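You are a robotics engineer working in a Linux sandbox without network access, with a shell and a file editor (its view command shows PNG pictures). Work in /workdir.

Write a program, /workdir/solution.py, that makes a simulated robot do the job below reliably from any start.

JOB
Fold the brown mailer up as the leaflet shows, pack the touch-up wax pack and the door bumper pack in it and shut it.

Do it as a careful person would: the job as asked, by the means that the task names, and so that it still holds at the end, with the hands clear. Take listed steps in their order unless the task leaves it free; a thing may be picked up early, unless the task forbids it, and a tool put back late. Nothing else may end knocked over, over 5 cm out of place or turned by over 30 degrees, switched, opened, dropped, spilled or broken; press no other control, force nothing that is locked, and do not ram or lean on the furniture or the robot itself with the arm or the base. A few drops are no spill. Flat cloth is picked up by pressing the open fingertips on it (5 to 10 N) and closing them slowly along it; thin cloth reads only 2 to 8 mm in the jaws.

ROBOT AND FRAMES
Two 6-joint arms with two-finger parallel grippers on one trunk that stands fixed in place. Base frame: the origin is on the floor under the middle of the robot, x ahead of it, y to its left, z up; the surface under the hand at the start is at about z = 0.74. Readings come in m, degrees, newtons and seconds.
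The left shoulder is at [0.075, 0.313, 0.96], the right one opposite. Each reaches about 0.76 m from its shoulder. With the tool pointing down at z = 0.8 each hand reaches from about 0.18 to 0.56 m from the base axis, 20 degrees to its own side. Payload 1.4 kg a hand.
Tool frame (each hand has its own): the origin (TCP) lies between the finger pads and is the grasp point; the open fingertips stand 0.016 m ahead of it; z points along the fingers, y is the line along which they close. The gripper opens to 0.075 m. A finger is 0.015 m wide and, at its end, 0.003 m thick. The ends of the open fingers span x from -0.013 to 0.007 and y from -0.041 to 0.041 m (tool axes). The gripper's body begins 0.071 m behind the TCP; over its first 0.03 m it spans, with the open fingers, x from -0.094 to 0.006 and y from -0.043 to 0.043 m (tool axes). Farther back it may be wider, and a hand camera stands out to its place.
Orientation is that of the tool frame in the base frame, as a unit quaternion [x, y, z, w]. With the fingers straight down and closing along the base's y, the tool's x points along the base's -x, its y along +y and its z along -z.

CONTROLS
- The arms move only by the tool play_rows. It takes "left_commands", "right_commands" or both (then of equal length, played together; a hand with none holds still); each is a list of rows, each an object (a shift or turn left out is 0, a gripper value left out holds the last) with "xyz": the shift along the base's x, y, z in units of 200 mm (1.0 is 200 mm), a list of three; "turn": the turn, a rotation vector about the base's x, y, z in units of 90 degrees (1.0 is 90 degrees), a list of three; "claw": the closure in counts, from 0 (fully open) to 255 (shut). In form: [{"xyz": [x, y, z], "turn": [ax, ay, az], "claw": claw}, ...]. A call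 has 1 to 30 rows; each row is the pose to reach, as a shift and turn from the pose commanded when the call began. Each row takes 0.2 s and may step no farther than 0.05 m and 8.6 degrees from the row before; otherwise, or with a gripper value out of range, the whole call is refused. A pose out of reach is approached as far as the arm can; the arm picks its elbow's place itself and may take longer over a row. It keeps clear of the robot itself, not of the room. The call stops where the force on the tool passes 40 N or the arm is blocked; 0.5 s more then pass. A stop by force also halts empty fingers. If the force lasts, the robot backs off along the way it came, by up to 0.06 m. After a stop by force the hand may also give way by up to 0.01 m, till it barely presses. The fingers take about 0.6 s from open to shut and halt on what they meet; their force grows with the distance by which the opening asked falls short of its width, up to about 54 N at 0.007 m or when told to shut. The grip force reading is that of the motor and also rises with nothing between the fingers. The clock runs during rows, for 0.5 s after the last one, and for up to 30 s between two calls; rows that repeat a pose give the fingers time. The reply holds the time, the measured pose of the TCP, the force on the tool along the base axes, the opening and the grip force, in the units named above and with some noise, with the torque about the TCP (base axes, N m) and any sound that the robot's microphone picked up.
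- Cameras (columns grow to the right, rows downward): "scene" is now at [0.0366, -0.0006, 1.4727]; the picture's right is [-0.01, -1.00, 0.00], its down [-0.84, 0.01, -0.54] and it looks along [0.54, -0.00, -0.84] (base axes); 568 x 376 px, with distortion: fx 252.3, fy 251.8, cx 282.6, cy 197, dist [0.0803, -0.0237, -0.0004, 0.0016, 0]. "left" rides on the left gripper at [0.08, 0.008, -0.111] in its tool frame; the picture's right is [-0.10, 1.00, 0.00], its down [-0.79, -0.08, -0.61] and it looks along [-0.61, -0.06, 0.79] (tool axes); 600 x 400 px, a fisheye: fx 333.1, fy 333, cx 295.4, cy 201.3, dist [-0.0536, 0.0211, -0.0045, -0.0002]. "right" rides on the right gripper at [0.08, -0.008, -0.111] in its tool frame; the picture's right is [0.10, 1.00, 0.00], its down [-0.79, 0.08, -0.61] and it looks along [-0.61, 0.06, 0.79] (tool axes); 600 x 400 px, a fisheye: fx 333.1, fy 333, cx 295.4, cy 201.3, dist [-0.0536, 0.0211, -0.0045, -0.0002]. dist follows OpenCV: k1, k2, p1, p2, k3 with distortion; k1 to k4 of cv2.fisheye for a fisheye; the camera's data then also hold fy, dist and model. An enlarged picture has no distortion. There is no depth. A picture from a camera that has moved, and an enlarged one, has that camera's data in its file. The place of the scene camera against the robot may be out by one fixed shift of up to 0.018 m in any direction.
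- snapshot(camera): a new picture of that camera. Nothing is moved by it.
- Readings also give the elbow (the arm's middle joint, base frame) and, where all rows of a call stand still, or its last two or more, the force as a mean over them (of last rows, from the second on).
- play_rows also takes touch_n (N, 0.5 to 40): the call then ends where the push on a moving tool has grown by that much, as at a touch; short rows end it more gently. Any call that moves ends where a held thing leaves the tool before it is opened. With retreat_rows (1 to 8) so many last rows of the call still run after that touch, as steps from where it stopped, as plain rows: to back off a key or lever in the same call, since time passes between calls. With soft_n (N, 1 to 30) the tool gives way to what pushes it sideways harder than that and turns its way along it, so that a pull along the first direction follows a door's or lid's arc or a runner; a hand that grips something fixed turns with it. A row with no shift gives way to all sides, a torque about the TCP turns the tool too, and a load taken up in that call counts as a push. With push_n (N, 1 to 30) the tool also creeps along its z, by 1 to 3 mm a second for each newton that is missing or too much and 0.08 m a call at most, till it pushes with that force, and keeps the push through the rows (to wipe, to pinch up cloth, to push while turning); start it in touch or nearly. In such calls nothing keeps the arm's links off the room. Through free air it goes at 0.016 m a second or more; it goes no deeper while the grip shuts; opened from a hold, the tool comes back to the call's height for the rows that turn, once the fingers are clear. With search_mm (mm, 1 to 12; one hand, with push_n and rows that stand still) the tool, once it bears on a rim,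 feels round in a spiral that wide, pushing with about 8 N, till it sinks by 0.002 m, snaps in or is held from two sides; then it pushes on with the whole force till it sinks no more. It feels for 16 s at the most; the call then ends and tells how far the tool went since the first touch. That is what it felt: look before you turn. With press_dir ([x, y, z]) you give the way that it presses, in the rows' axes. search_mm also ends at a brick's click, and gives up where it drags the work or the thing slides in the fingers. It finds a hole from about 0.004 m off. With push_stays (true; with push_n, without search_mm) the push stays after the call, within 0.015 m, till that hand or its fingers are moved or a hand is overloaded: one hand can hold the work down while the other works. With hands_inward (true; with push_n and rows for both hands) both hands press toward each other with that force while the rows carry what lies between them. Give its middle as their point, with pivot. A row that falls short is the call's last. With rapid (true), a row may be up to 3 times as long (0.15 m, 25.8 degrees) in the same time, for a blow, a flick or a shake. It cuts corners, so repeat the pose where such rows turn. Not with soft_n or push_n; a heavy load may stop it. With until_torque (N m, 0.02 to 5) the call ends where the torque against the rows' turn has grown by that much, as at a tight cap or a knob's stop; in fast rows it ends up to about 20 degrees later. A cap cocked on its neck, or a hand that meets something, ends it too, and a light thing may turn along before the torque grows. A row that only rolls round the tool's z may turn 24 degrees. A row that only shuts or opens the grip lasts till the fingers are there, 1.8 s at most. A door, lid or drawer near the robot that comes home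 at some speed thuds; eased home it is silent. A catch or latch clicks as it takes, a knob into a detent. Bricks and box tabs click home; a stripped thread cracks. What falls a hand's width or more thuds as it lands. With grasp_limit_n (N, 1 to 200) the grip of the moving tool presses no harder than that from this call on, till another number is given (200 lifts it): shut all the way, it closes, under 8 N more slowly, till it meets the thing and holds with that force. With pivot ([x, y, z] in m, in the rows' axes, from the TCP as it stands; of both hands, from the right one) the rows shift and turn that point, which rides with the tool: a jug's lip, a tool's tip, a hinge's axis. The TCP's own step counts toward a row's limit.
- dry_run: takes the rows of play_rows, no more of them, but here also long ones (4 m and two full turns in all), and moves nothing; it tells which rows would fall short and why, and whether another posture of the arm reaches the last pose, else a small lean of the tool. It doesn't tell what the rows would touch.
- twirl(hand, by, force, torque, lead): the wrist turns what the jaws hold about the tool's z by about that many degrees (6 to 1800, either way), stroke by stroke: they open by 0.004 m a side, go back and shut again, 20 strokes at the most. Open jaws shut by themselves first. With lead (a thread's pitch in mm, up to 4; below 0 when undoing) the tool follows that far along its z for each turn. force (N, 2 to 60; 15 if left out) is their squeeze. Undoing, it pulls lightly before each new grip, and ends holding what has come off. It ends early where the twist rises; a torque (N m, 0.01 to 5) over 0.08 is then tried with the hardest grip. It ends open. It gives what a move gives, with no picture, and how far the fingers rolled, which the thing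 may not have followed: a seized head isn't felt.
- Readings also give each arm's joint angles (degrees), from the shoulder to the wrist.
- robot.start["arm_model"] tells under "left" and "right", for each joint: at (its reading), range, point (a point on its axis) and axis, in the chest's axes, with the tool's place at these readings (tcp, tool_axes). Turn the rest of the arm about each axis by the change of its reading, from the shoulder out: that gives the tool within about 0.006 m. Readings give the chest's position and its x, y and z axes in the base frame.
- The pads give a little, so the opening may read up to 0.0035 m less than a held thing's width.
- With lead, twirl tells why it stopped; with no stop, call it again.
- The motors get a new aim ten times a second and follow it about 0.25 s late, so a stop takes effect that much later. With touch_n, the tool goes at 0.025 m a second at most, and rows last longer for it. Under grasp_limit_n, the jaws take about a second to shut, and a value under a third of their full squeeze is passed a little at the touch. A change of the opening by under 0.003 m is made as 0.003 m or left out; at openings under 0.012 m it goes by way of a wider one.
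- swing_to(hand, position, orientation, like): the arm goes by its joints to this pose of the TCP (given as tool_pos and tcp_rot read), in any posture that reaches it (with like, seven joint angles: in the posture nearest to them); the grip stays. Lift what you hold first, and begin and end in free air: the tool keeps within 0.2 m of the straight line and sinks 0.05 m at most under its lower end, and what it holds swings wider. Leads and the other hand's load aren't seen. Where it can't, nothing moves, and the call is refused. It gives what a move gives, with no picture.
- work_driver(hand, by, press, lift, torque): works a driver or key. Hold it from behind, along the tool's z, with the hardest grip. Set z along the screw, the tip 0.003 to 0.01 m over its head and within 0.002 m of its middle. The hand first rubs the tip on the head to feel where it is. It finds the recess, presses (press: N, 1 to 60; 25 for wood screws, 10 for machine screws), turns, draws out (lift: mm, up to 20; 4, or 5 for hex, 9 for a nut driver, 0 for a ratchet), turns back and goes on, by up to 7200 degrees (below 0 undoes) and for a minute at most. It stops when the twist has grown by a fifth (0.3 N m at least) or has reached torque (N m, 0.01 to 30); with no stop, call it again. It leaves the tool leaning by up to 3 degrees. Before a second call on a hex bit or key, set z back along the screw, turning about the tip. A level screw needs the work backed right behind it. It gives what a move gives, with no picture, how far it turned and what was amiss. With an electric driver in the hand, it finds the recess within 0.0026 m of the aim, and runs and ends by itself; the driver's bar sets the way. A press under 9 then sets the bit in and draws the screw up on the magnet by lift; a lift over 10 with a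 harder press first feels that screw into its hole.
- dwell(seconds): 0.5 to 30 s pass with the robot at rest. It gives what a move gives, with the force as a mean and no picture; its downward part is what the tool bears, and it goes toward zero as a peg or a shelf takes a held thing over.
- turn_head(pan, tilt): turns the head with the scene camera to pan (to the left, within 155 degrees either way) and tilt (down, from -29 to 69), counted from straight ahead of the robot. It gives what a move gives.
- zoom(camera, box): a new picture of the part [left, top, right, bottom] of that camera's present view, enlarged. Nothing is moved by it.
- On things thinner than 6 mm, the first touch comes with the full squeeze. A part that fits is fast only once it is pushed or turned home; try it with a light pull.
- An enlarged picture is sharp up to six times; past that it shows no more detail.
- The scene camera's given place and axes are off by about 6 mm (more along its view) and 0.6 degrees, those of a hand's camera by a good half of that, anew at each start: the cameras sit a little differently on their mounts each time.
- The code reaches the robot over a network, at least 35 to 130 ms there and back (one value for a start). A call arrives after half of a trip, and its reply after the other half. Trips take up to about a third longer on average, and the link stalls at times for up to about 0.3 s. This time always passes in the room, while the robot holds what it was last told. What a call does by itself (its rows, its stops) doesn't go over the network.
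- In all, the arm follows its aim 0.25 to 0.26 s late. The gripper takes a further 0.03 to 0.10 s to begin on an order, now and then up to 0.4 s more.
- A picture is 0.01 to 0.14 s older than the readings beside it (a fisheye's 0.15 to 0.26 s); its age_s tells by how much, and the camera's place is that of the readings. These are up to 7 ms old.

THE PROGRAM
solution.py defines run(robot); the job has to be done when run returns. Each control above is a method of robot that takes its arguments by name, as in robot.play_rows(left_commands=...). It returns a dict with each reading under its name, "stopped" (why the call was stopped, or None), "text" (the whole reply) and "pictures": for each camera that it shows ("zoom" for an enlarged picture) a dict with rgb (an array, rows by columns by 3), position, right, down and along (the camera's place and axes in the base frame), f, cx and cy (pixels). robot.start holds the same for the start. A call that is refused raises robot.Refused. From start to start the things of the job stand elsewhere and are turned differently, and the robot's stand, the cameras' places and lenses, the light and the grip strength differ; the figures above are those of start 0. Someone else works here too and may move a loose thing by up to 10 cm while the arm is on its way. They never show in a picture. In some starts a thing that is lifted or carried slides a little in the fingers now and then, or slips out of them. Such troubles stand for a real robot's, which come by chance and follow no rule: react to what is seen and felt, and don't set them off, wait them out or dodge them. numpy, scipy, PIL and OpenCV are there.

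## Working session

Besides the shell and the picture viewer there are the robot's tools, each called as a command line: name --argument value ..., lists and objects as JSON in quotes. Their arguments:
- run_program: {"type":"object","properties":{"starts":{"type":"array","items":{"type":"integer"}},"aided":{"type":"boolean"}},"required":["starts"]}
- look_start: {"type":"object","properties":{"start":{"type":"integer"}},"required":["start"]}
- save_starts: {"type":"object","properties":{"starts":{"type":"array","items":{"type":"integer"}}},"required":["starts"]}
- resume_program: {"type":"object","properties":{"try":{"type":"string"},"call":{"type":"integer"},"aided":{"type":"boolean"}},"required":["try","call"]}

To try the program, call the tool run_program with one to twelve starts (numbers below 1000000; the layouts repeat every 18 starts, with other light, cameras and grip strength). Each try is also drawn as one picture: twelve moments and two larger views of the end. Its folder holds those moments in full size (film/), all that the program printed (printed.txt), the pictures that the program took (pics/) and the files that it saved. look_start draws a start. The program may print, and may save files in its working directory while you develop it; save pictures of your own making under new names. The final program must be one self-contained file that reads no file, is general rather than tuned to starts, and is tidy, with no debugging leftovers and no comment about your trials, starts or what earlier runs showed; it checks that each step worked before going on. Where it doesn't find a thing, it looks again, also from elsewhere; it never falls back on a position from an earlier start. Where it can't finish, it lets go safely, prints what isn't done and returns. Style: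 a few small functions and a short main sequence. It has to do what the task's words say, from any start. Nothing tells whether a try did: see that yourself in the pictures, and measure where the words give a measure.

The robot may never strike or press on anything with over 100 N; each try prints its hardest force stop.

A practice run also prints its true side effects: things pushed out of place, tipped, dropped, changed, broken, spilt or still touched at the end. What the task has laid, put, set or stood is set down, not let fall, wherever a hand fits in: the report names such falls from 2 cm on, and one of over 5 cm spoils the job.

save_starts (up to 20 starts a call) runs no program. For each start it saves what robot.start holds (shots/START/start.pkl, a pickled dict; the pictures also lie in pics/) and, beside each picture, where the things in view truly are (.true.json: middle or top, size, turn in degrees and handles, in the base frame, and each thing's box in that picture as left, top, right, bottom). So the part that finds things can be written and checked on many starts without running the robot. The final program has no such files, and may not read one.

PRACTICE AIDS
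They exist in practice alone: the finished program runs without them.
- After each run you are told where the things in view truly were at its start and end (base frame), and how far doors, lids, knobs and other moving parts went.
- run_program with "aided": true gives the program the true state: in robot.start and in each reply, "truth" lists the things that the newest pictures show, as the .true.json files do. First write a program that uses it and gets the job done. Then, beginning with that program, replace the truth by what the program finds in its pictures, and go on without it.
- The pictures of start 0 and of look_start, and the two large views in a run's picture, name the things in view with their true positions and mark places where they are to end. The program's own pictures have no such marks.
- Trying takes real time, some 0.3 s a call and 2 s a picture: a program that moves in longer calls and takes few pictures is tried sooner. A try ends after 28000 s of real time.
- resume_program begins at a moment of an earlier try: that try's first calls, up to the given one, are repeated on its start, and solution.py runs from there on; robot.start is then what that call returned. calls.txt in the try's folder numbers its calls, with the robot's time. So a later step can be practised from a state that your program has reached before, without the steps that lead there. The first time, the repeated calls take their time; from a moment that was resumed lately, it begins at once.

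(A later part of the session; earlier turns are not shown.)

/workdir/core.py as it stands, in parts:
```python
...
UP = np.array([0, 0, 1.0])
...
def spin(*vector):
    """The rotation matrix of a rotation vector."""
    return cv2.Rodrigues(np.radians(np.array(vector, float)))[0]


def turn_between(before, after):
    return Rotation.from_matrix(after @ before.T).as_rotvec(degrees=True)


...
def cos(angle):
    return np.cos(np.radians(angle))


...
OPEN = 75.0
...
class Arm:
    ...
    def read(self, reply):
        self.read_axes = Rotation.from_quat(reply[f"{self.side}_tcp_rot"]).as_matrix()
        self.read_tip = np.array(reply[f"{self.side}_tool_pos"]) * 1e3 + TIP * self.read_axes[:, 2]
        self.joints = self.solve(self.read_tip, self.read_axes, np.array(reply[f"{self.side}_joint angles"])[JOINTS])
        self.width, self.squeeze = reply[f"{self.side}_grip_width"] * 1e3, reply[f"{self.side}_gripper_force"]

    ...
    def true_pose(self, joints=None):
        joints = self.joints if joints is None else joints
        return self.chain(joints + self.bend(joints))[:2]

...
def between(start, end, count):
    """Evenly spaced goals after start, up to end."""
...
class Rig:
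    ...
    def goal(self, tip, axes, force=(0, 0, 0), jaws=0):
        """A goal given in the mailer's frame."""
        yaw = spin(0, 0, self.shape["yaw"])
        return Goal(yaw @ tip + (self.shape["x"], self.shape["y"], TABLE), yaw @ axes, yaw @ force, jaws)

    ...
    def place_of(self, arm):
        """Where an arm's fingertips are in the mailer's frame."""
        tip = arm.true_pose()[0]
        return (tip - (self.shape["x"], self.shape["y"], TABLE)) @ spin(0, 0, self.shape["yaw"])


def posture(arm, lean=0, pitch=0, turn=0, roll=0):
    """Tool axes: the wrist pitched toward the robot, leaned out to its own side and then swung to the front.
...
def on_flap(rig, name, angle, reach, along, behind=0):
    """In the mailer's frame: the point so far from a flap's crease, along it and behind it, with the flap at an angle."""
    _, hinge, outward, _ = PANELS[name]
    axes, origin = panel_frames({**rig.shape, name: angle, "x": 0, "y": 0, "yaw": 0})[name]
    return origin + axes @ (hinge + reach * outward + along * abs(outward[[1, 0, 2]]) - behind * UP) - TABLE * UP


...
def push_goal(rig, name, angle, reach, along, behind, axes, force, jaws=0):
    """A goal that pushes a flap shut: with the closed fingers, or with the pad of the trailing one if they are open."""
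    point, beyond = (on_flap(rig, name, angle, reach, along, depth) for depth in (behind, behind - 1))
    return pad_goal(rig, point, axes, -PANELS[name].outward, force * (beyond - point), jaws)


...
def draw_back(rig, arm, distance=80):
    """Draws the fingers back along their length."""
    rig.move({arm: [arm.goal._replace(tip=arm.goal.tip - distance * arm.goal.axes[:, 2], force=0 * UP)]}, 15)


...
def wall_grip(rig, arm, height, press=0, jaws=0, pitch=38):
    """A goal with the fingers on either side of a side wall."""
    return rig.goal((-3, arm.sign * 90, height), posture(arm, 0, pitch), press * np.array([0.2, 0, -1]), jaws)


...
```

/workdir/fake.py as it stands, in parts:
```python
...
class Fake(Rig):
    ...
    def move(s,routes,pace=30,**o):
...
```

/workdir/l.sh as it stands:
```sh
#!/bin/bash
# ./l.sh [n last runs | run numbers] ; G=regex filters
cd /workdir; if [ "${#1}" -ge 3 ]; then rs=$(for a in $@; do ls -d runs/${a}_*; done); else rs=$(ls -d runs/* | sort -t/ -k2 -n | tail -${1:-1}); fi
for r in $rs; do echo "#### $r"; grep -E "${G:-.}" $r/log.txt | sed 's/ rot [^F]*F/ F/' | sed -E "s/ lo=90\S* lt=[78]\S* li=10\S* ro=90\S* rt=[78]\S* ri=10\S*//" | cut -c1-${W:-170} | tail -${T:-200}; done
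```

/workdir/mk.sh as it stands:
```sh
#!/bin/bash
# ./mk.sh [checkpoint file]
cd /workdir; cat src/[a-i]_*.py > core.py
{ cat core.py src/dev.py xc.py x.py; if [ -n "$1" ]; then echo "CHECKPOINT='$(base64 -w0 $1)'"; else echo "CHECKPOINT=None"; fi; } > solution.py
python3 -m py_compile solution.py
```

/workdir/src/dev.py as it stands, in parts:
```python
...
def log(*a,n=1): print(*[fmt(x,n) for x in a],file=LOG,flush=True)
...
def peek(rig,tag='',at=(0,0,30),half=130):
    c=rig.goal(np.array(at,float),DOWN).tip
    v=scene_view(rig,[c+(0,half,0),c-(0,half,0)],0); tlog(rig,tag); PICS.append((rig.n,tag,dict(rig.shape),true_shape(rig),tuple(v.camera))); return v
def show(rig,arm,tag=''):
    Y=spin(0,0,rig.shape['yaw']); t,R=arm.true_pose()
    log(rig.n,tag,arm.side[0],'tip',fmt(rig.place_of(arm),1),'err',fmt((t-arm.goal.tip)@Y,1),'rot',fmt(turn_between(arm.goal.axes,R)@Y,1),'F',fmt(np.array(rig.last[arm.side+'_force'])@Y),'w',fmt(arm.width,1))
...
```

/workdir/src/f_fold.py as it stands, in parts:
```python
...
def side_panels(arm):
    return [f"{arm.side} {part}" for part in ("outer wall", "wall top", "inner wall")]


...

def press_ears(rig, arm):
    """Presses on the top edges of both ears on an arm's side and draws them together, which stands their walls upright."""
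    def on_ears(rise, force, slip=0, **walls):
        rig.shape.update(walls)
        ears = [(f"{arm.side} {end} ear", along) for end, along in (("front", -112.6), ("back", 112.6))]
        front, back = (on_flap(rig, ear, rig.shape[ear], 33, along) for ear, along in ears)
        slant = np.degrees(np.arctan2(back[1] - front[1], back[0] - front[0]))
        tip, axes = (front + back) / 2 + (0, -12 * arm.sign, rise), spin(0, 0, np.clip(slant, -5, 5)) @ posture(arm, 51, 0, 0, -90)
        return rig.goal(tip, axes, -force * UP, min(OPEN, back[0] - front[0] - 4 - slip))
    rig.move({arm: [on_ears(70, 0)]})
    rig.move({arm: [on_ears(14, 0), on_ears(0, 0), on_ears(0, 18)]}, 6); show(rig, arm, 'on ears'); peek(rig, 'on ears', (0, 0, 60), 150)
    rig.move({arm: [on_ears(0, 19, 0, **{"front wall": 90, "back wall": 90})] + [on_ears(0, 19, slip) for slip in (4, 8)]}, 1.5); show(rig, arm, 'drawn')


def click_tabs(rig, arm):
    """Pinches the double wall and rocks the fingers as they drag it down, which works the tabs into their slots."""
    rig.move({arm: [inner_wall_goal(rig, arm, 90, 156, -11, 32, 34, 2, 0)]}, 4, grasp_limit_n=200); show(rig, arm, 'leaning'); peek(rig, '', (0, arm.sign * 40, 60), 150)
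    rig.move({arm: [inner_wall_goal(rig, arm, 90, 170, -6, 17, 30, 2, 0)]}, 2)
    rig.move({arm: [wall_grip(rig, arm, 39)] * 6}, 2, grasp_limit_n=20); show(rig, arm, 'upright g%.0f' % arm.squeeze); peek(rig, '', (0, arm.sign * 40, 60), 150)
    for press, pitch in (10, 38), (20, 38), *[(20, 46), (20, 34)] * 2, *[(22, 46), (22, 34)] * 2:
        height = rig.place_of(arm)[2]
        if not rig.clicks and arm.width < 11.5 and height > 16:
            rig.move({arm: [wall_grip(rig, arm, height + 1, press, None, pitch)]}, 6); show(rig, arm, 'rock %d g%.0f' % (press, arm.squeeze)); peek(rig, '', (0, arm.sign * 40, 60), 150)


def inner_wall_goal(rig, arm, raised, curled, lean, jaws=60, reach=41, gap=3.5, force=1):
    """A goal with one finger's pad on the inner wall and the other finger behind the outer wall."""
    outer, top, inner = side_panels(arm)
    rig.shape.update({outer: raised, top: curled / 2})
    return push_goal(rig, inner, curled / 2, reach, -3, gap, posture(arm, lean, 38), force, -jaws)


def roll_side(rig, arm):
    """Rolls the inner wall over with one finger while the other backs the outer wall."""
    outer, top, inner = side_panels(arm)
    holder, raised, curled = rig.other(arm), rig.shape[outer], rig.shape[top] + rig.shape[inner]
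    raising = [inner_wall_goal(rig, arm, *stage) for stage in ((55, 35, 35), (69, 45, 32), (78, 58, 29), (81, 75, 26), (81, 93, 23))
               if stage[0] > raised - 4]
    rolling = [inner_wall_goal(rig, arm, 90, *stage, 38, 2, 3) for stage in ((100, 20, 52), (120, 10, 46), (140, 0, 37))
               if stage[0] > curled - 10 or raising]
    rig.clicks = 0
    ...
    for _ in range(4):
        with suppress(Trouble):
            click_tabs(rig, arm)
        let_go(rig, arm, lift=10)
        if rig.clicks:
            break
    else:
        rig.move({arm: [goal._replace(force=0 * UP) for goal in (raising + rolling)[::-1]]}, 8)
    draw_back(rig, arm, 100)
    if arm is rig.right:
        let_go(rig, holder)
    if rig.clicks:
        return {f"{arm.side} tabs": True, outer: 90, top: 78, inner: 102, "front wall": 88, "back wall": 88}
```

```bash
cd /workdir; G='TRUE|upright|drawn| f[0-9]|click' W=130 ./l.sh
```

```text
#### runs/089_start9
272 f0.8 r tip -2.9 -155.7 84.8 err 0.1 3.9 1.4 F 0 -1 -3 w 60.5
273 f1.2 r tip -3.1 -127.3 91.4 err -0.1 0.4 1.2 F -2 -3 -1 w 60.5
274 f1.4 r tip -2.5 -105.5 83.9 err 0.5 -1.9 -2.3 F -2 -3 2 w 60.5
275 f1.7 r tip -2.2 -92.7 75.8 err 0.8 -1.9 -0.8 F -3 -3 4 w 60.5
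276 f2.1 r tip -2.2 -87.9 65.6 err 0.8 -1.7 0.4 F -4 -4 4 w 60.5
277 level TRUE 413 -17 -6  F=77.4 B=69.6 lfe=88 rfe=110 lbe=87 rbe=110 ro=94.2 rt=59.1 ri=18.5 L=2 rw=10
281 on ears TRUE 413 -16 -6  F=77.7 B=70.0 lfe=88 rfe=107 lbe=89 rbe=109 ro=93.6 rt=61.8 ri=16.3 L=2 rw=10
282 drawn l tip -0.9 80.1 56.0 err -0.9 1.1 -1.4 F 2 0 17 w 35.0
283 ears TRUE 413 -16 -6  F=84.8 B=90.6 lfe=88 rfe=91 lbe=86 rbe=92 ro=90.5 rt=68.3 ri=15.1 L=1 rw=9
286  TRUE 414 -16 -6  F=85.4 B=91.1 lfe=87 rfe=90 lbe=86 rbe=90 ro=90.3 rt=96.7 ri=56.8 L=1 rw=10
289 upright g32 r tip 0.5 -90.4 40.7 err 3.5 -0.4 1.7 F 2 3 1 w 8.7
290  TRUE 414 -16 -6  F=85.0 B=91.1 lfe=87 rfe=90 lbe=85 rbe=90 ro=90.3 rt=67.4 ri=112.5 L=1 rw=10
292  TRUE 414 -16 -6  F=85.0 B=91.1 lfe=87 rfe=90 lbe=86 rbe=90 ro=90.3 rt=67.4 ri=112.6 L=1 rw=10
294  TRUE 414 -16 -6  F=85.0 B=91.1 lfe=87 rfe=90 lbe=86 rbe=90 ro=90.3 rt=67.3 ri=112.6 L=1 rw=10
296  TRUE 414 -16 -6  F=85.0 B=91.1 lfe=87 rfe=90 lbe=86 rbe=90 ro=90.2 rt=67.6 ri=112.3 L=1 rw=10
298  TRUE 414 -16 -6  F=85.1 B=91.1 lfe=87 rfe=90 lbe=86 rbe=90 ro=90.3 rt=68.3 ri=111.6 L=1 rw=10
300  TRUE 414 -16 -6  F=85.1 B=91.1 lfe=87 rfe=90 lbe=86 rbe=90 ro=90.3 rt=68.5 ri=111.5 L=1 rw=10
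302  TRUE 414 -16 -6  F=85.1 B=91.1 lfe=87 rfe=90 lbe=86 rbe=90 ro=90.4 rt=69.1 ri=110.9 L=1 rw=10
304  TRUE 414 -16 -6  F=85.1 B=91.1 lfe=87 rfe=90 lbe=86 rbe=90 ro=90.3 rt=69.3 ri=110.7 L=1 rw=10
306  TRUE 414 -16 -6  F=85.1 B=91.1 lfe=87 rfe=90 lbe=86 rbe=90 ro=90.4 rt=70.1 ri=110.0 L=1 rw=10
308  TRUE 414 -16 -6  F=85.1 B=91.1 lfe=87 rfe=90 lbe=86 rbe=90 ro=90.3 rt=70.3 ri=109.8 L=1 rw=10
310  TRUE 414 -16 -6  F=85.1 B=91.1 lfe=87 rfe=90 lbe=86 rbe=90 ro=90.3 rt=71.1 ri=109.0 L=1 rw=10
```

```bash
cd /workdir && grep -hE '^[0-9]+ (on ears l|drawn)' runs/087_start{0,1,8,9}/log.txt runs/08[89]_*/log.txt runs/084*/log.txt | cut -c1-120; grep -h trust runs/087*/log.txt | cut -c1-200
```

```text
266 on ears l tip 0.5 81.3 65.8 err -1.4 1.8 1.3 rot 0.0 0.6 0.6 F -2 -0 15 w 74.1
267 drawn l tip 0.4 81.4 57.3 err 0.4 1.9 -0.1 rot 0.5 -0.5 0.2 F 2 2 16 w 34.8
279 on ears l tip 1.4 79.5 66.0 err -0.8 0.7 1.5 rot -0.1 -0.1 -0.1 F -1 0 16 w 74.7
280 drawn l tip 0.4 80.2 57.8 err 0.4 1.3 0.4 rot 0.4 -0.2 -0.1 F -1 -0 16 w 34.5
341 on ears l tip 0.2 80.3 66.7 err -1.6 1.9 2.0 rot 0.1 0.1 0.0 F -4 -1 16 w 74.7
342 drawn l tip 0.8 78.8 58.2 err 0.8 0.4 0.8 rot 0.3 -1.0 -0.3 F 1 1 15 w 34.7
279 on ears l tip 3.0 79.2 65.0 err -0.9 0.2 0.7 rot -0.0 -0.7 -0.6 F 0 0 15 w 74.8
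280 drawn l tip 1.8 79.9 57.7 err 1.8 0.9 0.3 rot 0.5 -1.5 -0.4 F -0 0 15 w 34.2
357 on ears l tip 0.3 79.3 67.0 err 1.1 0.0 4.3 rot -0.3 -0.5 0.1 F -2 0 17 w 65.5
358 drawn l tip -1.7 81.0 60.7 err -1.7 1.8 3.3 rot 0.6 2.2 1.1 F -2 -0 22 w 35.3
410 on ears l tip 1.9 80.4 64.1 err -1.7 0.7 1.9 rot -0.2 -0.1 -0.2 F 1 -0 16 w 63.3
411 drawn l tip -0.1 81.0 56.7 err -0.1 1.3 -0.7 rot 0.6 -0.3 -0.3 F 0 1 16 w 35.0
483 on ears l tip -3.0 79.9 62.7 err -4.5 -0.3 1.4 rot -0.2 0.5 -0.5 F -4 0 15 w 58.0
484 drawn l tip -3.5 81.2 56.6 err -3.5 1.0 -0.8 rot 0.2 0.8 -0.1 F -2 -1 16 w 34.7
280 on ears l tip 3.0 79.9 64.9 err -0.9 0.9 0.6 rot 0.2 -0.6 -0.3 F 0 1 14 w 74.8
282 drawn l tip 1.2 79.3 57.3 err 1.2 0.3 -0.1 rot 0.7 -1.1 -0.4 F -1 0 15 w 34.2
280 on ears l tip 2.1 80.1 63.6 err -1.8 1.2 -0.7 rot 0.3 -0.6 -0.6 F 0 1 18 w 74.5
282 drawn l tip -0.9 80.1 56.0 err -0.9 1.1 -1.4 rot 0.6 -0.8 -0.6 F 2 0 17 w 35.0
280 on ears l tip 0.5 80.0 65.1 err -2.4 1.1 0.6 rot 0.2 0.2 0.0 F 0 -1 15 w 74.2
282 drawn l tip -0.6 81.0 56.2 err -0.6 2.0 -1.2 rot 0.8 -0.1 0.2 F -2 1 16 w 34.2
trust 0.2 0.2 0.3 0.3 0.4 0.4 0.4 0.6 moved 0.1 -0.0 -0.0 offs -0.1 -2.5 1.5 -0.3 0.6 -0.5 | 1.2 -2.2 0.7 -1.1 1.1 -1.1
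trust 0.9 0.9 0.9 0.9 0.9 0.9 0.9 1.0 moved 0.0 -0.1 0.0 offs -0.6 -2.1 1.1 1.0 0.3 -1.3 | 1.4 -2.4 1.1 -1.5 0.4 -1.8
trust 0.2 0.7 0.7 0.8 0.9 0.9 0.9 0.9 moved 0.1 -0.1 0.0 offs -0.3 -2.1 1.0 -0.4 0.3 4.2 | -0.5 -2.5 1.4 -0.8 -1.8 -1.3
trust 0.4 0.6 0.6 0.7 0.7 0.9 0.9 0.9 moved 0.0 -0.1 0.0 offs -2.8 -1.7 1.3 2.1 0.3 1.9 | 3.4 -2.4 1.0 -5.1 0.0 -5.0
```

```bash
cd /workdir
python3 - <<'E'
f='src/f_fold.py'
s=open(f).read()
i=s.index('def press_ears'); j=s.index('def roll_side')
s=s[:i]+'''def press_ears(rig, arm):
    """Presses evenly on the top edges of both ears on an arm's side and draws them together, which stands their walls upright."""
    def on_ears(closed, force, slip=0, rise=0):
        rig.shape.update({wall: angle + closed * (90 - angle) for wall, angle in walls.items()})
        ears = [(f"{arm.side} {end} ear", along) for end, along in (("front", -112.6), ("back", 112.6))]
        front, back = (on_flap(rig, ear, rig.shape[ear], 33, along) for ear, along in ears)
        slant = np.degrees(np.arctan2(back[1] - front[1], back[0] - front[0]))
        axes = spin(0, tilt, 0) @ spin(0, 0, np.clip(slant, -5, 5)) @ posture(arm, 51, 0, 0, -90)
        return rig.goal((front + back) / 2 + (0, -12 * arm.sign, rise), axes, -force * UP, min(OPEN, back[0] - front[0] - 4 - slip))
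    walls, tilt = {wall: rig.shape[wall] for wall in ("front wall", "back wall")}, 0
    rig.move({arm: [on_ears(0, 0, rise=70)]})
    rig.move({arm: [on_ears(0, 0, rise=14), on_ears(0, 0), on_ears(0, 17)]}, 6); show(rig, arm, 'on ears'); peek(rig, 'on ears', (0, 0, 60), 150)
    for closed, slip in (0.4, 0), (0.8, 0), (1, 2), (1, 6), (1, 10), (1, 14):
        tilt += turn_between(arm.goal.axes, arm.true_pose()[1]) @ spin(0, 0, rig.shape["yaw"])[:, 1]
        rig.move({arm: [on_ears(closed, 18, slip)]}, 1.5); show(rig, arm, 'drawn %.1f' % tilt); peek(rig, '', (0, 0, 60), 150)


def click_tabs(rig, arm):
    """Comes down astride the double wall till the palm bears on it, and pinches it, so that the tabs drop into their slots."""
    def astride_wall(height, press=0, jaws=None, pitch=52):
        return rig.goal((22, arm.sign * 89, height), posture(arm, 0, pitch), -press * UP, jaws)
    rig.move({arm: [inner_wall_goal(rig, arm, 90, 156, -11, 32, 36, 2, 0)]}, 4, grasp_limit_n=200); show(rig, arm, 'leaning'); peek(rig, '', (0, arm.sign * 40, 60), 150)
    rig.move({arm: [inner_wall_goal(rig, arm, 90, 170, -6, 17, 35, 2, 0), astride_wall(30, 0, 13)]}, 2); show(rig, arm, 'upright g%.0f' % arm.squeeze); peek(rig, '', (0, arm.sign * 40, 60), 150)
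    for height, press in (24, 3), (20, 6), (17, 10), (17, 16):
        rig.move({arm: [astride_wall(height, press)]}, 3); show(rig, arm, 'down %d g%.0f' % (press, arm.squeeze)); peek(rig, '', (0, arm.sign * 40, 60), 150)
    rig.move({arm: [astride_wall(17, 16, 0)] * 6}, grasp_limit_n=15); show(rig, arm, 'closed g%.0f' % arm.squeeze); peek(rig, '', (0, arm.sign * 40, 60), 150)
    for pitch in 55, 49, 55, 49:
        if not rig.clicks:
            rig.move({arm: [astride_wall(rig.place_of(arm)[2] + 1, 20, None, pitch)]}, 6); show(rig, arm, 'rock g%.0f' % arm.squeeze); peek(rig, '', (0, arm.sign * 40, 60), 150)


def inner_wall_goal(rig, arm, raised, curled, lean, jaws=60, reach=41, gap=3.5, force=1):
    """A goal with one finger's pad on the inner wall and the other finger behind the outer wall."""
    outer, top, inner = side_panels(arm)
    rig.shape.update({outer: raised, top: curled / 2})
    return push_goal(rig, inner, curled / 2, reach, np.interp(curled, (60, 100), (5, 20)), gap, posture(arm, lean, np.interp(curled, (60, 100), (42, 50))), force, -jaws)


'''+s[j:]
s=s.replace("""    draw_back(rig, arm, 100)
    if arm is rig.right:""","""    rig.move({arm: [arm.goal._replace(tip=arm.goal.tip + 80 * UP)]}, 15)
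    if arm is rig.right:""")
open(f,'w').write(s)
E
sed -n 1,60p fake.py; ./mk.sh runs/087_start9/ck_266_roll_side_r.pkl; python3 t_d.py "(396,410,424)" "(-8,-3,2)" rollr rolll
```

```text
"""runs the steps on a kinematic stand-in and reports joint, stand and lead margins"""
import core, pickle, traceback, sys
from core import *
for n in 'show','log','peek','hpeek': setattr(core,n,lambda *a,**k:None)
ck=pickle.load(open('runs/034_start11/ck_cal.pkl','rb'))
class Fake(Rig):
    def __init__(s,**shape):
        s.arms=[]
        for st in ck['arms']:
            A=Arm.__new__(Arm); A.__dict__.update(st); A.goal=Goal(*st['goal']); A.command=Goal(*st['command']); A.offsets=np.zeros(6); s.arms.append(A)
        s.arms=s.left,s.right=tuple(s.arms); s.shape={**dict.fromkeys(PANELS,0),**shape}; s.clicks=0; s.seen={}
    def call(s,name,**k): return dict(stopped=None,text='')
    def move(s,routes,pace=30,**o):
        paths=in_step({a:[a.goal,*r] for a,r in routes.items()},pace,min(5.5,pace/2))
        where='/'.join('%s:%d'%(f.name,f.lineno) for f in traceback.extract_stack()[:-1] if 'core' in f.filename)
        for a,p in paths.items():
            for g in p:
                c=a.lead(g); q=a.aim+a.torques(a.aim,g.force)[1]/STIFFNESS; a.joints=a.aim; a.width=g.jaws or 0; a.squeeze=0
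                m=np.minimum(q-a.limits[:,0],a.limits[:,1]-q); m[2]=a.aim[2]-35; cam=c.tip+c.axes@(95,0,-131)
                bad={'j%d'%(m.argmin()+1):m.min()-6,'miss':1-np.linalg.norm(a.true_pose()[0]-g.tip),'lead':125-np.linalg.norm(c.tip-g.tip)}
                if 770<cam[2]<880: bad['stand']=cam[0]-175
                for k,v in bad.items():
                    if v<0: key=(where,a.side[0],k); s.seen[key]=min(s.seen.get(key,0),v)
        return dict(stopped=None,text='')
def test(f,*args,xs=(375,),yaws=(0,),**shape):
    for x in xs:
      for yaw in yaws:
        r=Fake(**{**dict(x=x,y=0,yaw=yaw),**{k.replace('_',' '):v for k,v in shape.items()}}); park(r)
        f(r,*[getattr(r,a) if a in('left','right') else a for a in args]); park(r)
        print(f.__name__,args,x,yaw,'; '.join('%s %s %s %.0f'%(*k,v) for k,v in r.seen.items()) or 'ok')
rollr yaws (-8, -3, 2) 396: rst-6 . lj6-1 | 410: . . lj6-0 | 424: . . .
rolll yaws (-8, -3, 2) 396: . . . | 410: . . . | 424: . . .
```

resume_program --try "087_start9" --call 266 --aided true

```text
start 9: the program ran to its end; ended at 658 s after 52 calls; force stops 0; side effects: care box right side is still touched; care box right inner is still touched; care box left front ear is still touched; care box left back ear is still touched; picture: runs/090_start9/film.png
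truly, at the start (base frame, m): brown mailer middle [0.27, 0.034, 0.741], turned -112.0 degrees; touch-up wax pack middle [0.375, 0.379, 0.749], turned -15.0 degrees; brown mailer inside top [0.274, 0.033, 0.743], turned -112.0 degrees; door bumper pack middle [0.352, -0.286, 0.749], turned 44.0 degrees; brown mailer right back ear middle [0.307, -0.105, 0.741], turned to 0.0 degrees (shut 90.0, open 0.0); brown mailer back wall middle [0.352, 0.001, 0.741], turned to -0.0 degrees (shut 90.0, open 0.0); brown mailer right lid wing middle [0.392, -0.13, 0.741], turned to 0.0 degrees (shut 90.0, open 0.0); brown mailer right outer wall middle [0.223, -0.082, 0.741], turned to -0.0 degrees (shut 90.0, open 0.0); brown mailer right wall top middle [0.21, -0.114, 0.741], turned to 0.0 degrees (shut 90.0, open 0.0); brown mailer lid middle [0.432, -0.032, 0.741], turned to -0.0 degrees (shut 90.0, open 0.0); brown mailer left outer wall middle [0.318, 0.15, 0.741], turned to -0.0 degrees (shut 90.0, open 0.0); brown mailer right inner wall middle [0.197, -0.146, 0.741], turned to 0.0 degrees (shut 90.0, open 0.0); brown mailer left wall top middle [0.331, 0.182, 0.741], turned to 0.0 degrees (shut 90.0, open 0.0); brown mailer left front ear middle [0.234, 0.173, 0.741], turned to -0.0 degrees (shut 90.0, open 0.0); brown mailer left inner wall middle [0.344, 0.214, 0.741], turned to 0.0 degrees (shut 90.0, open 0.0); brown mailer left back ear middle [0.394, 0.108, 0.741], turned to 0.0 degrees (shut 90.0, open 0.0)
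truly, at the end (base frame, m): brown mailer middle [0.414, -0.017, 0.741], turned -96.0 degrees; touch-up wax pack middle [0.375, 0.379, 0.749], turned -15.0 degrees; brown mailer inside top [0.418, -0.018, 0.743], turned -96.0 degrees; door bumper pack middle [0.401, -0.387, 0.749], turned 44.0 degrees; brown mailer right outer wall middle [0.405, -0.11, 0.773], turned to 90.0 degrees (shut 90.0, open 0.0); brown mailer right inner wall middle [0.405, -0.104, 0.776], turned to 109.9 degrees (shut 90.0, open 0.0); brown mailer right back ear middle [0.436, -0.11, 0.771], turned to 89.6 degrees (shut 90.0, open 0.0); brown mailer right wall top middle [0.405, -0.107, 0.806], turned to 70.1 degrees (shut 90.0, open 0.0); brown mailer right front ear middle [0.372, -0.103, 0.773], turned to 89.6 degrees (shut 90.0, open 0.0); brown mailer left back ear middle [0.454, 0.072, 0.771], turned to 83.9 degrees (shut 90.0, open 0.0); brown mailer left front ear middle [0.39, 0.077, 0.773], turned to 87.0 degrees (shut 90.0, open 0.0); brown mailer left lid wing middle [0.477, 0.082, 0.86], turned to 0.1 degrees (shut 90.0, open 0.0); brown mailer left outer wall middle [0.427, 0.107, 0.742], turned to 0.3 degrees (shut 90.0, open 0.0); brown mailer left wall top middle [0.43, 0.142, 0.742], turned to 0.2 degrees (shut 90.0, open 0.0); brown mailer right lid wing middle [0.452, -0.126, 0.86], turned to 9.9 degrees (shut 90.0, open 0.0); brown mailer back wall middle [0.47, -0.023, 0.773], turned to 91.4 degrees (shut 90.0, open 0.0)
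truly, parts that move: brown mailer right back ear turns from 90 (shut) to 0 (open) degrees: 0 at the start, 0 to 108.5 on the way, 89.6 at the end; brown mailer back wall turns from 90 (shut) to 0 (open) degrees: -0 at the start, -0 to 91.4 on the way, 91.4 at the end; brown mailer right lid wing turns from 90 (shut) to 0 (open) degrees: 0 at the start, 0 to 9.9 on the way, 9.9 at the end; brown mailer right outer wall turns from 90 (shut) to 0 (open) degrees: -0 at the start, -0 to 94.3 on the way, 90 at the end; brown mailer right wall top turns from 90 (shut) to 0 (open) degrees: 0 at the start, 0 to 98.8 on the way, 70.1 at the end; brown mailer lid turns from 90 (shut) to 0 (open) degrees: -0 at the start, -0 to 2.4 on the way, 1 at the end; brown mailer left outer wall turns from 90 (shut) to 0 (open) degrees: -0 at the start, -0 to 0.3 on the way, 0.3 at the end; brown mailer right inner wall turns from 90 (shut) to 0 (open) degrees: 0 at the start, 0 to 110.5 on the way, 109.9 at the end
```

```bash
cd /workdir; awk '/level/{c=1} c' $(ls -d runs/* | tail -1)/log.txt | sed -E 's/ (lfe|lbe|L|rw)=\S*//g; s/TRUE \S* \S* \S* //' | cut -c1-120 | paste -sd' ' | sed -E 's/ ([0-9]+ [a-z])/\n\1/g' | cut -c1-190
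```

```text
277 level  F=77.4 B=69.5 rfe=110 rbe=108 ro=94.1 rt=56.8 ri=17.9
280 on ears l tip 2.4 79.8 63.6 err -1.5 0.8 -0.7 rot 0.2 -0.8 -0.6 F -1 -0
18 w 74.8
281 on ears  F=77.3 B=68.8 rfe=104 rbe=107 ro=93.0 rt=60.4 ri=16.5
282 drawn -0.8 l tip 1.5 80.0 62.5 err -0.7 1.0 0.3 rot 0.4 -0.6 -0.4 F 2 0
15 w 62.4 283   F=78.4 B=75.4 rfe=103 rbe=104 ro=92.7 rt=61.2 ri=16.3
284 drawn -1.4 l tip 0.9 80.2 59.5 err 0.2 1.2 0.3 rot 0.7 -0.6 -0.5 F 2 1
17 w 49.0 285   F=81.3 B=82.1 rfe=95 rbe=95 ro=91.0 rt=63.6 ri=16.2
286 drawn -2.0 l tip 0.8 80.9 57.4 err 0.8 2.0 0.0 rot 0.9 -0.8 -0.1 F 1 1
19 w 40.3 287   F=83.6 B=86.5 rfe=90 rbe=90 ro=90.4 rt=64.5 ri=16.1
288 drawn -2.7 l tip 0.1 80.4 56.5 err 0.1 1.4 -0.9 rot 1.1 -0.4 -0.3 F 2 2
16 w 36.4 289   F=85.4 B=88.5 rfe=90 rbe=90 ro=90.4 rt=64.9 ri=16.0
290 drawn -3.1 l tip 0.1 80.4 55.5 err 0.1 1.4 -1.9 rot 1.2 -0.6 -0.2 F 2 2
16 w 32.8 291   F=86.5 B=90.6 rfe=90 rbe=90 ro=90.4 rt=65.1 ri=15.8
292 drawn -3.7 l tip 0.2 80.8 54.7 err 0.2 1.8 -2.7 rot 1.4 -0.5 -0.2 F 3 0
15 w 28.6 293   F=86.0 B=91.1 rfe=90 rbe=90 ro=90.2 rt=65.5 ri=15.8
294 ears  F=86.0 B=91.1 rfe=90 rbe=90 ro=90.2 rt=65.5 ri=15.8
296 leaning r tip 22.0 -83.4 38.6 err 2.0 2.4 1.6 rot 0.6 -0.2 -0.4 F -0 -0
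2 w 31.6 297   F=86.0 B=91.2 rfe=90 rbe=90 ro=90.4 rt=98.8 ri=57.3
298 play_rows stopped in row 13 (right hand): the held thing left the tool; the commanded pose is now the measured one [
299 upright g0 r tip 25.0 -88.7 38.2 err 3.0 0.3 8.2 rot 0.8 -1.3 -0.6 F -3 -2
3 w 12.9 300   F=85.4 B=91.4 rfe=90 rbe=90 ro=89.7 rt=69.7 ri=106.9
301 down
3 g1 r tip 20.9 -90.1 26.6 err -1.1 -1.1 2.6 rot 0.4 0.2 0.0 F -4 -1
13 w 12.9 302   F=85.4 B=91.4 rfe=90 rbe=90 ro=89.7 rt=70.1 ri=106.4
303 down
6 g2 r tip 20.6 -90.1 26.2 err -1.4 -1.1 6.2 rot 0.3 0.2 0.1 F -6 -3
18 w 13.2 304   F=85.4 B=91.4 rfe=90 rbe=90 ro=89.7 rt=70.3 ri=106.2
305 down
10 g2 r tip 21.0 -91.3 26.0 err -1.0 -2.3 9.0 rot -0.0 0.1 0.2 F -8 -4
26 w 13.2 306   F=85.4 B=91.4 rfe=90 rbe=90 ro=89.7 rt=70.5 ri=105.9
307 down
16 g2 r tip 18.1 -93.0 21.7 err -3.9 -4.0 4.7 rot -0.9 0.6 0.4 F -5 -4
29 w 13.2 308   F=85.4 B=91.4 rfe=90 rbe=90 ro=89.7 rt=70.6 ri=105.9
309 closed g10 r tip 18.7 -93.6 21.7 err -3.3 -4.6 4.7 rot -1.0 0.6 0.5 F -6 -6
30 w 12.0 310   F=85.4 B=91.3 rfe=90 rbe=90 ro=89.9 rt=69.6 ri=106.9
311 rock g18 r tip 18.2 -92.1 26.2 err -3.8 -3.1 3.5 rot -0.1 2.5 0.7 F 3 -3
25 w 11.2 312   F=85.4 B=91.3 rfe=90 rbe=90 ro=89.9 rt=69.7 ri=107.1
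313 rock g8 r tip 19.2 -94.0 22.8 err -2.8 -5.0 -4.5 rot -0.8 0.5 -0.7 F 0 -1
10 w 9.5 314   F=85.4 B=91.3 rfe=90 rbe=90 ro=90.0 rt=69.6 ri=110.5
315 rock g31 r tip 15.9 -95.1 21.4 err -6.1 -6.1 -2.3 rot -0.5 3.7 0.1 F 1 -1
31 w 8.7 316  tilt
2 z 743.0 F=83.6 B=91.4 rfe=90 rbe=90 ro=90.0 rt=69.8 ri=110.3
317 rock g31 r tip 18.9 -93.5 22.7 err -3.1 -4.5 0.2 rot -0.7 0.2 -0.2 F -3 -3
14 w 8.7 318   F=86.0 B=91.4 rfe=90 rbe=90 ro=90.0 rt=70.1 ri=109.9 STOPPED
```

```bash
cd /workdir
python3 - <<'E'
f='src/f_fold.py'
s=open(f).read()
i=s.index('def press_ears'); j=s.index('def roll_side')
s=s[:i]+'''def press_ears(rig, arm):
    """Presses on the top edges of both ears on an arm's side and draws them together, which stands their walls upright.

    The first draw brings the level parts of those edges within the fingers' span for the second.
    """
    def on_ears(u, height, jaws, press=0):
        return rig.goal((u, arm.sign * inboard, height), posture(arm, 51, 0, 0, -90), -press * UP, jaws)
    inboard = 78 + np.mean([30 * cos(rig.shape[f"{arm.side} {end} ear"]) for end in ("front", "back")])
    rig.move({arm: [on_ears(2, 135, OPEN)]})
    for height, jaws in (56.5, 36), (62, 48):
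        rig.move({arm: [on_ears(2, 76, OPEN), on_ears(2, 65, OPEN), on_ears(2, 65, OPEN, 17)]}, 6); show(rig, arm, 'on ears'); peek(rig, 'on ears', (0, 0, 60), 150)
        rig.move({arm: between(arm.goal, on_ears(0, height, jaws, 18), 8)}); show(rig, arm, 'drawn'); peek(rig, '', (0, 0, 60), 150)
        if jaws < 40:
            rig.move({arm: [on_ears(0, 60, jaws), on_ears(0, 72, jaws)]}, 6)


def click_tabs(rig, arm):
    """Pinches the double wall and rocks the fingers as they drag it down, which works the tabs into their slots."""
    rig.move({arm: [inner_wall_goal(rig, arm, 90, 156, -11, 32, 34, 2, 0)]}, 4, grasp_limit_n=200); show(rig, arm, 'leaning'); peek(rig, '', (0, arm.sign * 40, 60), 150)
    rig.move({arm: [inner_wall_goal(rig, arm, 90, 170, -6, 17, 30, 2, 0)]}, 2)
    rig.move({arm: [wall_grip(rig, arm, 39)] * 6}, 2, grasp_limit_n=17); show(rig, arm, 'upright g%.0f' % arm.squeeze); peek(rig, '', (0, arm.sign * 40, 60), 150)
    for press, pitch in (12, 38), (20, 38), *[(21, 44), (21, 32)] * 2, *[(23, 44), (23, 32)] * 2:
        height = rig.place_of(arm)[2]
        if not rig.clicks and arm.width < 11.5 and height > 18:
            rig.move({arm: [wall_grip(rig, arm, height + 1, press, None, pitch)]}, 6); show(rig, arm, 'rock %d g%.0f' % (press, arm.squeeze)); peek(rig, '', (0, arm.sign * 40, 60), 150)


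def inner_wall_goal(rig, arm, raised, curled, lean, jaws=60, reach=41, gap=3.5, force=1):
    """A goal with one finger's pad on the inner wall and the other finger behind the outer wall."""
    outer, top, inner = side_panels(arm)
    rig.shape.update({outer: raised, top: curled / 2})
    return push_goal(rig, inner, curled / 2, reach, -3, gap, posture(arm, lean, 38), force, -jaws)


'''+s[j:]
open(f,'w').write(s)
E
cat > pl.sh <<'E'
#!/bin/bash
# ./pl.sh from-regex [run dir]: compact peek log
awk "/$1/{c=1} c" ${2:-$(ls -d runs/* | tail -1)}/log.txt | sed -E "s/ (${X:-lfe|lbe|rfe|rbe|L|rw})=\S*//g; s/ rot [^F]*F/ F/; s/ err [^F]*F/ F/" | cut -c1-130 | awk '/TRUE/{sub(/^[0-9]+ +/,""); if(!ENVIRON["P"]) sub(/TRUE [^ ]+ [^ ]+ [^ ]+ /,""); printf " |%s",$0; next} {printf "\n%s",$0}' | cut -c1-200 | head -${H:-60}; echo
E
chmod +x pl.sh; ./mk.sh runs/087_start9/ck_266_roll_side_r.pkl
```

```text
(no output)
```

resume_program --try "087_start9" --call 266 --aided true

```text
start 9: the program ran to its end; ended at 659 s after 49 calls; force stops 0; side effects: care box right side is still touched; care box right inner is still touched; care box left front ear is still touched; care box left back ear is still touched; picture: runs/091_start9/film.png
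truly, at the start (base frame, m): brown mailer middle [0.27, 0.034, 0.741], turned -112.0 degrees; touch-up wax pack middle [0.375, 0.379, 0.749], turned -15.0 degrees; brown mailer inside top [0.274, 0.033, 0.743], turned -112.0 degrees; door bumper pack middle [0.352, -0.286, 0.749], turned 44.0 degrees; brown mailer right back ear middle [0.307, -0.105, 0.741], turned to 0.0 degrees (shut 90.0, open 0.0); brown mailer back wall middle [0.352, 0.001, 0.741], turned to -0.0 degrees (shut 90.0, open 0.0); brown mailer right lid wing middle [0.392, -0.13, 0.741], turned to 0.0 degrees (shut 90.0, open 0.0); brown mailer right outer wall middle [0.223, -0.082, 0.741], turned to -0.0 degrees (shut 90.0, open 0.0); brown mailer right wall top middle [0.21, -0.114, 0.741], turned to 0.0 degrees (shut 90.0, open 0.0); brown mailer lid middle [0.432, -0.032, 0.741], turned to -0.0 degrees (shut 90.0, open 0.0); brown mailer left outer wall middle [0.318, 0.15, 0.741], turned to -0.0 degrees (shut 90.0, open 0.0); brown mailer right inner wall middle [0.197, -0.146, 0.741], turned to 0.0 degrees (shut 90.0, open 0.0); brown mailer left wall top middle [0.331, 0.182, 0.741], turned to 0.0 degrees (shut 90.0, open 0.0); brown mailer left front ear middle [0.234, 0.173, 0.741], turned to -0.0 degrees (shut 90.0, open 0.0); brown mailer left inner wall middle [0.344, 0.214, 0.741], turned to 0.0 degrees (shut 90.0, open 0.0); brown mailer left back ear middle [0.394, 0.108, 0.741], turned to 0.0 degrees (shut 90.0, open 0.0)
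truly, at the end (base frame, m): brown mailer middle [0.416, -0.013, 0.741], turned -96.0 degrees; touch-up wax pack middle [0.375, 0.379, 0.749], turned -15.0 degrees; brown mailer inside top [0.42, -0.014, 0.743], turned -96.0 degrees; door bumper pack middle [0.401, -0.387, 0.749], turned 44.0 degrees; brown mailer right inner wall middle [0.407, -0.1, 0.776], turned to 109.6 degrees (shut 90.0, open 0.0); brown mailer right outer wall middle [0.407, -0.106, 0.773], turned to 90.0 degrees (shut 90.0, open 0.0); brown mailer right front ear middle [0.376, -0.1, 0.771], turned to 89.6 degrees (shut 90.0, open 0.0); brown mailer right wall top middle [0.407, -0.103, 0.806], turned to 70.5 degrees (shut 90.0, open 0.0); brown mailer right back ear middle [0.44, -0.107, 0.773], turned to 89.6 degrees (shut 90.0, open 0.0); brown mailer left front ear middle [0.395, 0.081, 0.771], turned to 86.6 degrees (shut 90.0, open 0.0); brown mailer left back ear middle [0.459, 0.073, 0.773], turned to 88.3 degrees (shut 90.0, open 0.0); brown mailer left outer wall middle [0.429, 0.111, 0.742], turned to 0.8 degrees (shut 90.0, open 0.0); brown mailer left lid wing middle [0.49, 0.085, 0.86], turned to -1.0 degrees (shut 90.0, open 0.0); brown mailer left wall top middle [0.432, 0.146, 0.742], turned to 0.2 degrees (shut 90.0, open 0.0); brown mailer front wall middle [0.361, -0.008, 0.773], turned to 91.3 degrees (shut 90.0, open 0.0); brown mailer right lid wing middle [0.465, -0.124, 0.86], turned to 9.9 degrees (shut 90.0, open 0.0)
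truly, parts that move: brown mailer right back ear turns from 90 (shut) to 0 (open) degrees: 0 at the start, 0 to 110.5 on the way, 89.6 at the end; brown mailer back wall turns from 90 (shut) to 0 (open) degrees: -0 at the start, -0 to 69.7 on the way, 69.7 at the end; brown mailer right lid wing turns from 90 (shut) to 0 (open) degrees: 0 at the start, 0 to 9.9 on the way, 9.9 at the end; brown mailer right outer wall turns from 90 (shut) to 0 (open) degrees: -0 at the start, -0 to 94.5 on the way, 90 at the end; brown mailer right wall top turns from 90 (shut) to 0 (open) degrees: 0 at the start, 0 to 99 on the way, 70.5 at the end; brown mailer lid turns from 90 (shut) to 0 (open) degrees: -0 at the start, -0 to 2.4 on the way, 2.3 at the end; brown mailer left outer wall turns from 90 (shut) to 0 (open) degrees: -0 at the start, -0 to 0.8 on the way, 0.8 at the end; brown mailer right inner wall turns from 90 (shut) to 0 (open) degrees: 0 at the start, 0 to 115.3 on the way, 109.6 at the end
```

```bash
cd /workdir && ./pl.sh level
```

```text
 |level  F=77.4 B=69.7 ro=94.5 rt=59.0 ri=18.9
280 on ears l tip -0.1 79.4 64.1 F -1 -1 18 w 74.8 |on ears  F=77.6 B=70.0 ro=93.8 rt=61.7 ri=16.2
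282 drawn l tip -2.1 80.5 55.7 F 0 0 19 w 35.6 | F=91.3 B=87.1 ro=90.4 rt=68.1 ri=15.8
285 on ears l tip 1.1 81.0 61.5 F -3 -0 17 w 74.5 |on ears  F=89.4 B=84.8 ro=90.4 rt=68.7 ri=15.0
287 drawn l tip -2.5 81.6 58.9 F 2 -0 18 w 48.2 | F=91.2 B=86.5 ro=90.3 rt=68.9 ri=14.8 lw=-1 |ears  F=91.2 B=86.5 ro=90.4 rt=68.9 ri=14.8 lw=-1
291 leaning r tip -0.7 -79.8 39.6 F -3 -4 2 w 32.5 | F=91.2 B=86.5 ro=90.4 rt=99.0 ri=52.3 lw=-1
294 upright g20 r tip 2.4 -88.0 42.0 F 3 3 0 w 8.7 | F=91.4 B=86.5 ro=90.2 rt=64.5 ri=115.3 lw=-1
296 rock 12 g20 r tip 1.8 -89.0 41.3 F 0 1 5 w 8.7 | F=91.4 B=86.5 ro=90.2 rt=64.5 ri=115.3 lw=-1
298 rock 20 g20 r tip 1.1 -90.3 40.4 F -4 -1 17 w 8.7 | F=91.4 B=86.5 ro=90.2 rt=64.7 ri=115.1 lw=-1
300 rock 21 g20 r tip 0.8 -90.0 40.3 F 2 1 15 w 9.0 | F=91.4 B=86.5 ro=90.2 rt=65.0 ri=114.8 lw=-1
302 rock 21 g21 r tip 0.9 -89.9 37.6 F -7 -1 18 w 9.0 | F=91.4 B=86.5 ro=90.2 rt=67.7 ri=112.3 lw=-1
304 rock 21 g21 r tip 1.1 -90.0 37.5 F 3 0 16 w 9.0 | F=91.4 B=86.5 ro=90.0 rt=68.0 ri=112.0 lw=-1
306 rock 21 g21 r tip 1.4 -89.9 34.9 F -6 -2 18 w 9.0 | F=91.3 B=86.5 ro=90.0 rt=69.2 ri=110.8 lw=-1
308 rock 23 g21 r tip 0.4 -91.1 33.8 F 1 -0 18 w 9.0 | F=91.3 B=86.5 ro=90.0 rt=69.4 ri=110.7 lw=-1
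310 rock 23 g21 r tip 1.5 -90.2 31.6 F -8 -2 21 w 9.0 | F=91.3 B=86.5 ro=90.0 rt=70.0 ri=110.0 lw=-1
312 rock 23 g21 r tip 1.4 -90.7 31.1 F 0 -1 18 w 9.0 | F=91.3 B=86.5 ro=90.0 rt=70.1 ri=110.0 lw=-1
314 rock 23 g22 r tip 2.1 -90.3 28.8 F -8 -1 21 w 9.0 | F=91.3 B=86.5 ro=90.0 rt=70.5 ri=109.6 lw=-1
STOPPED
```

```bash
cd /workdir && python3 - <<'E'
f='src/f_fold.py'
s=open(f).read()
i=s.index('    def on_ears(u'); j=s.index('def click_tabs')
s=s[:i]+'''    def on_ears(height, jaws, press=0):
        return rig.goal((1, arm.sign * inboard, height), posture(arm, 51, 0, 11, -90), -press * UP, jaws)
    inboard = 76 + np.mean([30 * cos(rig.shape[f"{arm.side} {end} ear"]) for end in ("front", "back")])
    rig.move({arm: [on_ears(135, OPEN)]})
    for height, jaws in (56.5, 37), (62, 60):
        rig.move({arm: [on_ears(76, OPEN), on_ears(65, OPEN), on_ears(65, OPEN, 17)]}, 6); show(rig, arm, 'on ears'); peek(rig, 'on ears', (0, 0, 60), 150)
        rig.move({arm: between(arm.goal, on_ears(height, jaws, 18), 8)}); show(rig, arm, 'drawn'); peek(rig, '', (0, 0, 60), 150)
        if jaws < 40:
            rig.move({arm: [on_ears(60, jaws), on_ears(72, jaws)]}, 6); peek(rig, 'lifted', (0, 0, 60), 150)


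'''+s[j:]
open(f,'w').write(s)
E
./mk.sh runs/087_start9/ck_266_roll_side_r.pkl;  python3 t_d.py "(396,410,424)" "(-8,-3,2)" rollr
```

```text
rollr yaws (-8, -3, 2) 396: rst-6 lj6-5 lj6-13 | 410: . lj6-5 lj6-13 | 424: . lj6-4 lj6-12
```

```bash
cd /workdir && sed -i 's/posture(arm, 51, 0, 11, -90), -press \* UP, jaws)/posture(arm, 51, 0, 3 - rig.shape["yaw"], -90), -press * UP, jaws)/; s/for height, jaws in (56.5, 37), (62, 60):/for span, height, jaws in (OPEN, 56.5, 37), (71, 62, 59):/; s/\[on_ears(76, OPEN), on_ears(65, OPEN), on_ears(65, OPEN, 17)\]/[on_ears(76, span), on_ears(65, span), on_ears(65, span, 17)]/' src/f_fold.py && ./mk.sh runs/087_start9/ck_266_roll_side_r.pkl;  python3 t_d.py "(400,410,420)" "(-11,-7,-3)" rollr rolll raiser raisel earsl earsr
```

```text
rollr yaws (-11, -7, -3) 400: rst-14 . . | 410: rst-4 . . | 420: . . .
rolll yaws (-11, -7, -3) 400: . . . | 410: . . . | 420: . . .
raiser yaws (-11, -7, -3) 400: . . . | 410: . . . | 420: . . .
raisel yaws (-11, -7, -3) 400: . . . | 410: . . . | 420: . . .
earsl yaws (-11, -7, -3) 400: lmi-33 . . | 410: lj4-99 . . | 420: lj4-99 lj3-11 .
earsr yaws (-11, -7, -3) 400: . . . | 410: . . . | 420: . . .
```

resume_program --try "087_start9" --call 266 --aided true

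```text
start 9: the program ran to its end; ended at 662 s after 51 calls; force stops 0; side effects: care box right side is still touched; care box right inner is still touched; care box left front ear is still touched; care box left back ear is still touched; picture: runs/092_start9/film.png
truly, at the start (base frame, m): brown mailer middle [0.27, 0.034, 0.741], turned -112.0 degrees; touch-up wax pack middle [0.375, 0.379, 0.749], turned -15.0 degrees; brown mailer inside top [0.274, 0.033, 0.743], turned -112.0 degrees; door bumper pack middle [0.352, -0.286, 0.749], turned 44.0 degrees; brown mailer right back ear middle [0.307, -0.105, 0.741], turned to 0.0 degrees (shut 90.0, open 0.0); brown mailer back wall middle [0.352, 0.001, 0.741], turned to -0.0 degrees (shut 90.0, open 0.0); brown mailer right lid wing middle [0.392, -0.13, 0.741], turned to 0.0 degrees (shut 90.0, open 0.0); brown mailer right outer wall middle [0.223, -0.082, 0.741], turned to -0.0 degrees (shut 90.0, open 0.0); brown mailer right wall top middle [0.21, -0.114, 0.741], turned to 0.0 degrees (shut 90.0, open 0.0); brown mailer lid middle [0.432, -0.032, 0.741], turned to -0.0 degrees (shut 90.0, open 0.0); brown mailer left outer wall middle [0.318, 0.15, 0.741], turned to -0.0 degrees (shut 90.0, open 0.0); brown mailer right inner wall middle [0.197, -0.146, 0.741], turned to 0.0 degrees (shut 90.0, open 0.0); brown mailer left wall top middle [0.331, 0.182, 0.741], turned to 0.0 degrees (shut 90.0, open 0.0); brown mailer left front ear middle [0.234, 0.173, 0.741], turned to -0.0 degrees (shut 90.0, open 0.0); brown mailer left inner wall middle [0.344, 0.214, 0.741], turned to 0.0 degrees (shut 90.0, open 0.0); brown mailer left back ear middle [0.394, 0.108, 0.741], turned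 to 0.0 degrees (shut 90.0, open 0.0)
truly, at the end (base frame, m): brown mailer middle [0.414, -0.016, 0.741], turned -96.0 degrees; touch-up wax pack middle [0.375, 0.379, 0.749], turned -15.0 degrees; brown mailer inside top [0.418, -0.016, 0.743], turned -96.0 degrees; door bumper pack middle [0.401, -0.387, 0.749], turned 44.0 degrees; brown mailer right inner wall middle [0.405, -0.102, 0.776], turned to 110.0 degrees (shut 90.0, open 0.0); brown mailer right outer wall middle [0.404, -0.108, 0.773], turned to 90.3 degrees (shut 90.0, open 0.0); brown mailer right wall top middle [0.404, -0.105, 0.806], turned to 70.0 degrees (shut 90.0, open 0.0); brown mailer right front ear middle [0.374, -0.102, 0.771], turned to 89.9 degrees (shut 90.0, open 0.0); brown mailer right back ear middle [0.435, -0.108, 0.771], turned to 89.9 degrees (shut 90.0, open 0.0); brown mailer left front ear middle [0.393, 0.079, 0.771], turned to 85.8 degrees (shut 90.0, open 0.0); brown mailer left back ear middle [0.454, 0.071, 0.771], turned to 87.9 degrees (shut 90.0, open 0.0); brown mailer left lid wing middle [0.478, 0.083, 0.86], turned to 0.1 degrees (shut 90.0, open 0.0); brown mailer left outer wall middle [0.427, 0.109, 0.742], turned to 0.3 degrees (shut 90.0, open 0.0); brown mailer right lid wing middle [0.451, -0.125, 0.86], turned to 10.5 degrees (shut 90.0, open 0.0); brown mailer front wall middle [0.359, -0.01, 0.773], turned to 91.2 degrees (shut 90.0, open 0.0); brown mailer left wall top middle [0.431, 0.143, 0.742], turned to 0.2 degrees (shut 90.0, open 0.0)
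truly, parts that move: brown mailer right back ear turns from 90 (shut) to 0 (open) degrees: 0 at the start, 0 to 110.3 on the way, 89.9 at the end; brown mailer back wall turns from 90 (shut) to 0 (open) degrees: -0 at the start, -0 to 69.7 on the way, 69.7 at the end; brown mailer right lid wing turns from 90 (shut) to 0 (open) degrees: 0 at the start, 0 to 10.5 on the way, 10.5 at the end; brown mailer right outer wall turns from 90 (shut) to 0 (open) degrees: -0 at the start, -0 to 94.4 on the way, 90.3 at the end; brown mailer right wall top turns from 90 (shut) to 0 (open) degrees: 0 at the start, 0 to 79.4 on the way, 70 at the end; brown mailer lid turns from 90 (shut) to 0 (open) degrees: -0 at the start, -0 to 2.4 on the way, 2.3 at the end; brown mailer left outer wall turns from 90 (shut) to 0 (open) degrees: -0 at the start, -0 to 0.3 on the way, 0.3 at the end; brown mailer right inner wall turns from 90 (shut) to 0 (open) degrees: 0 at the start, 0 to 113.7 on the way, 110 at the end
```

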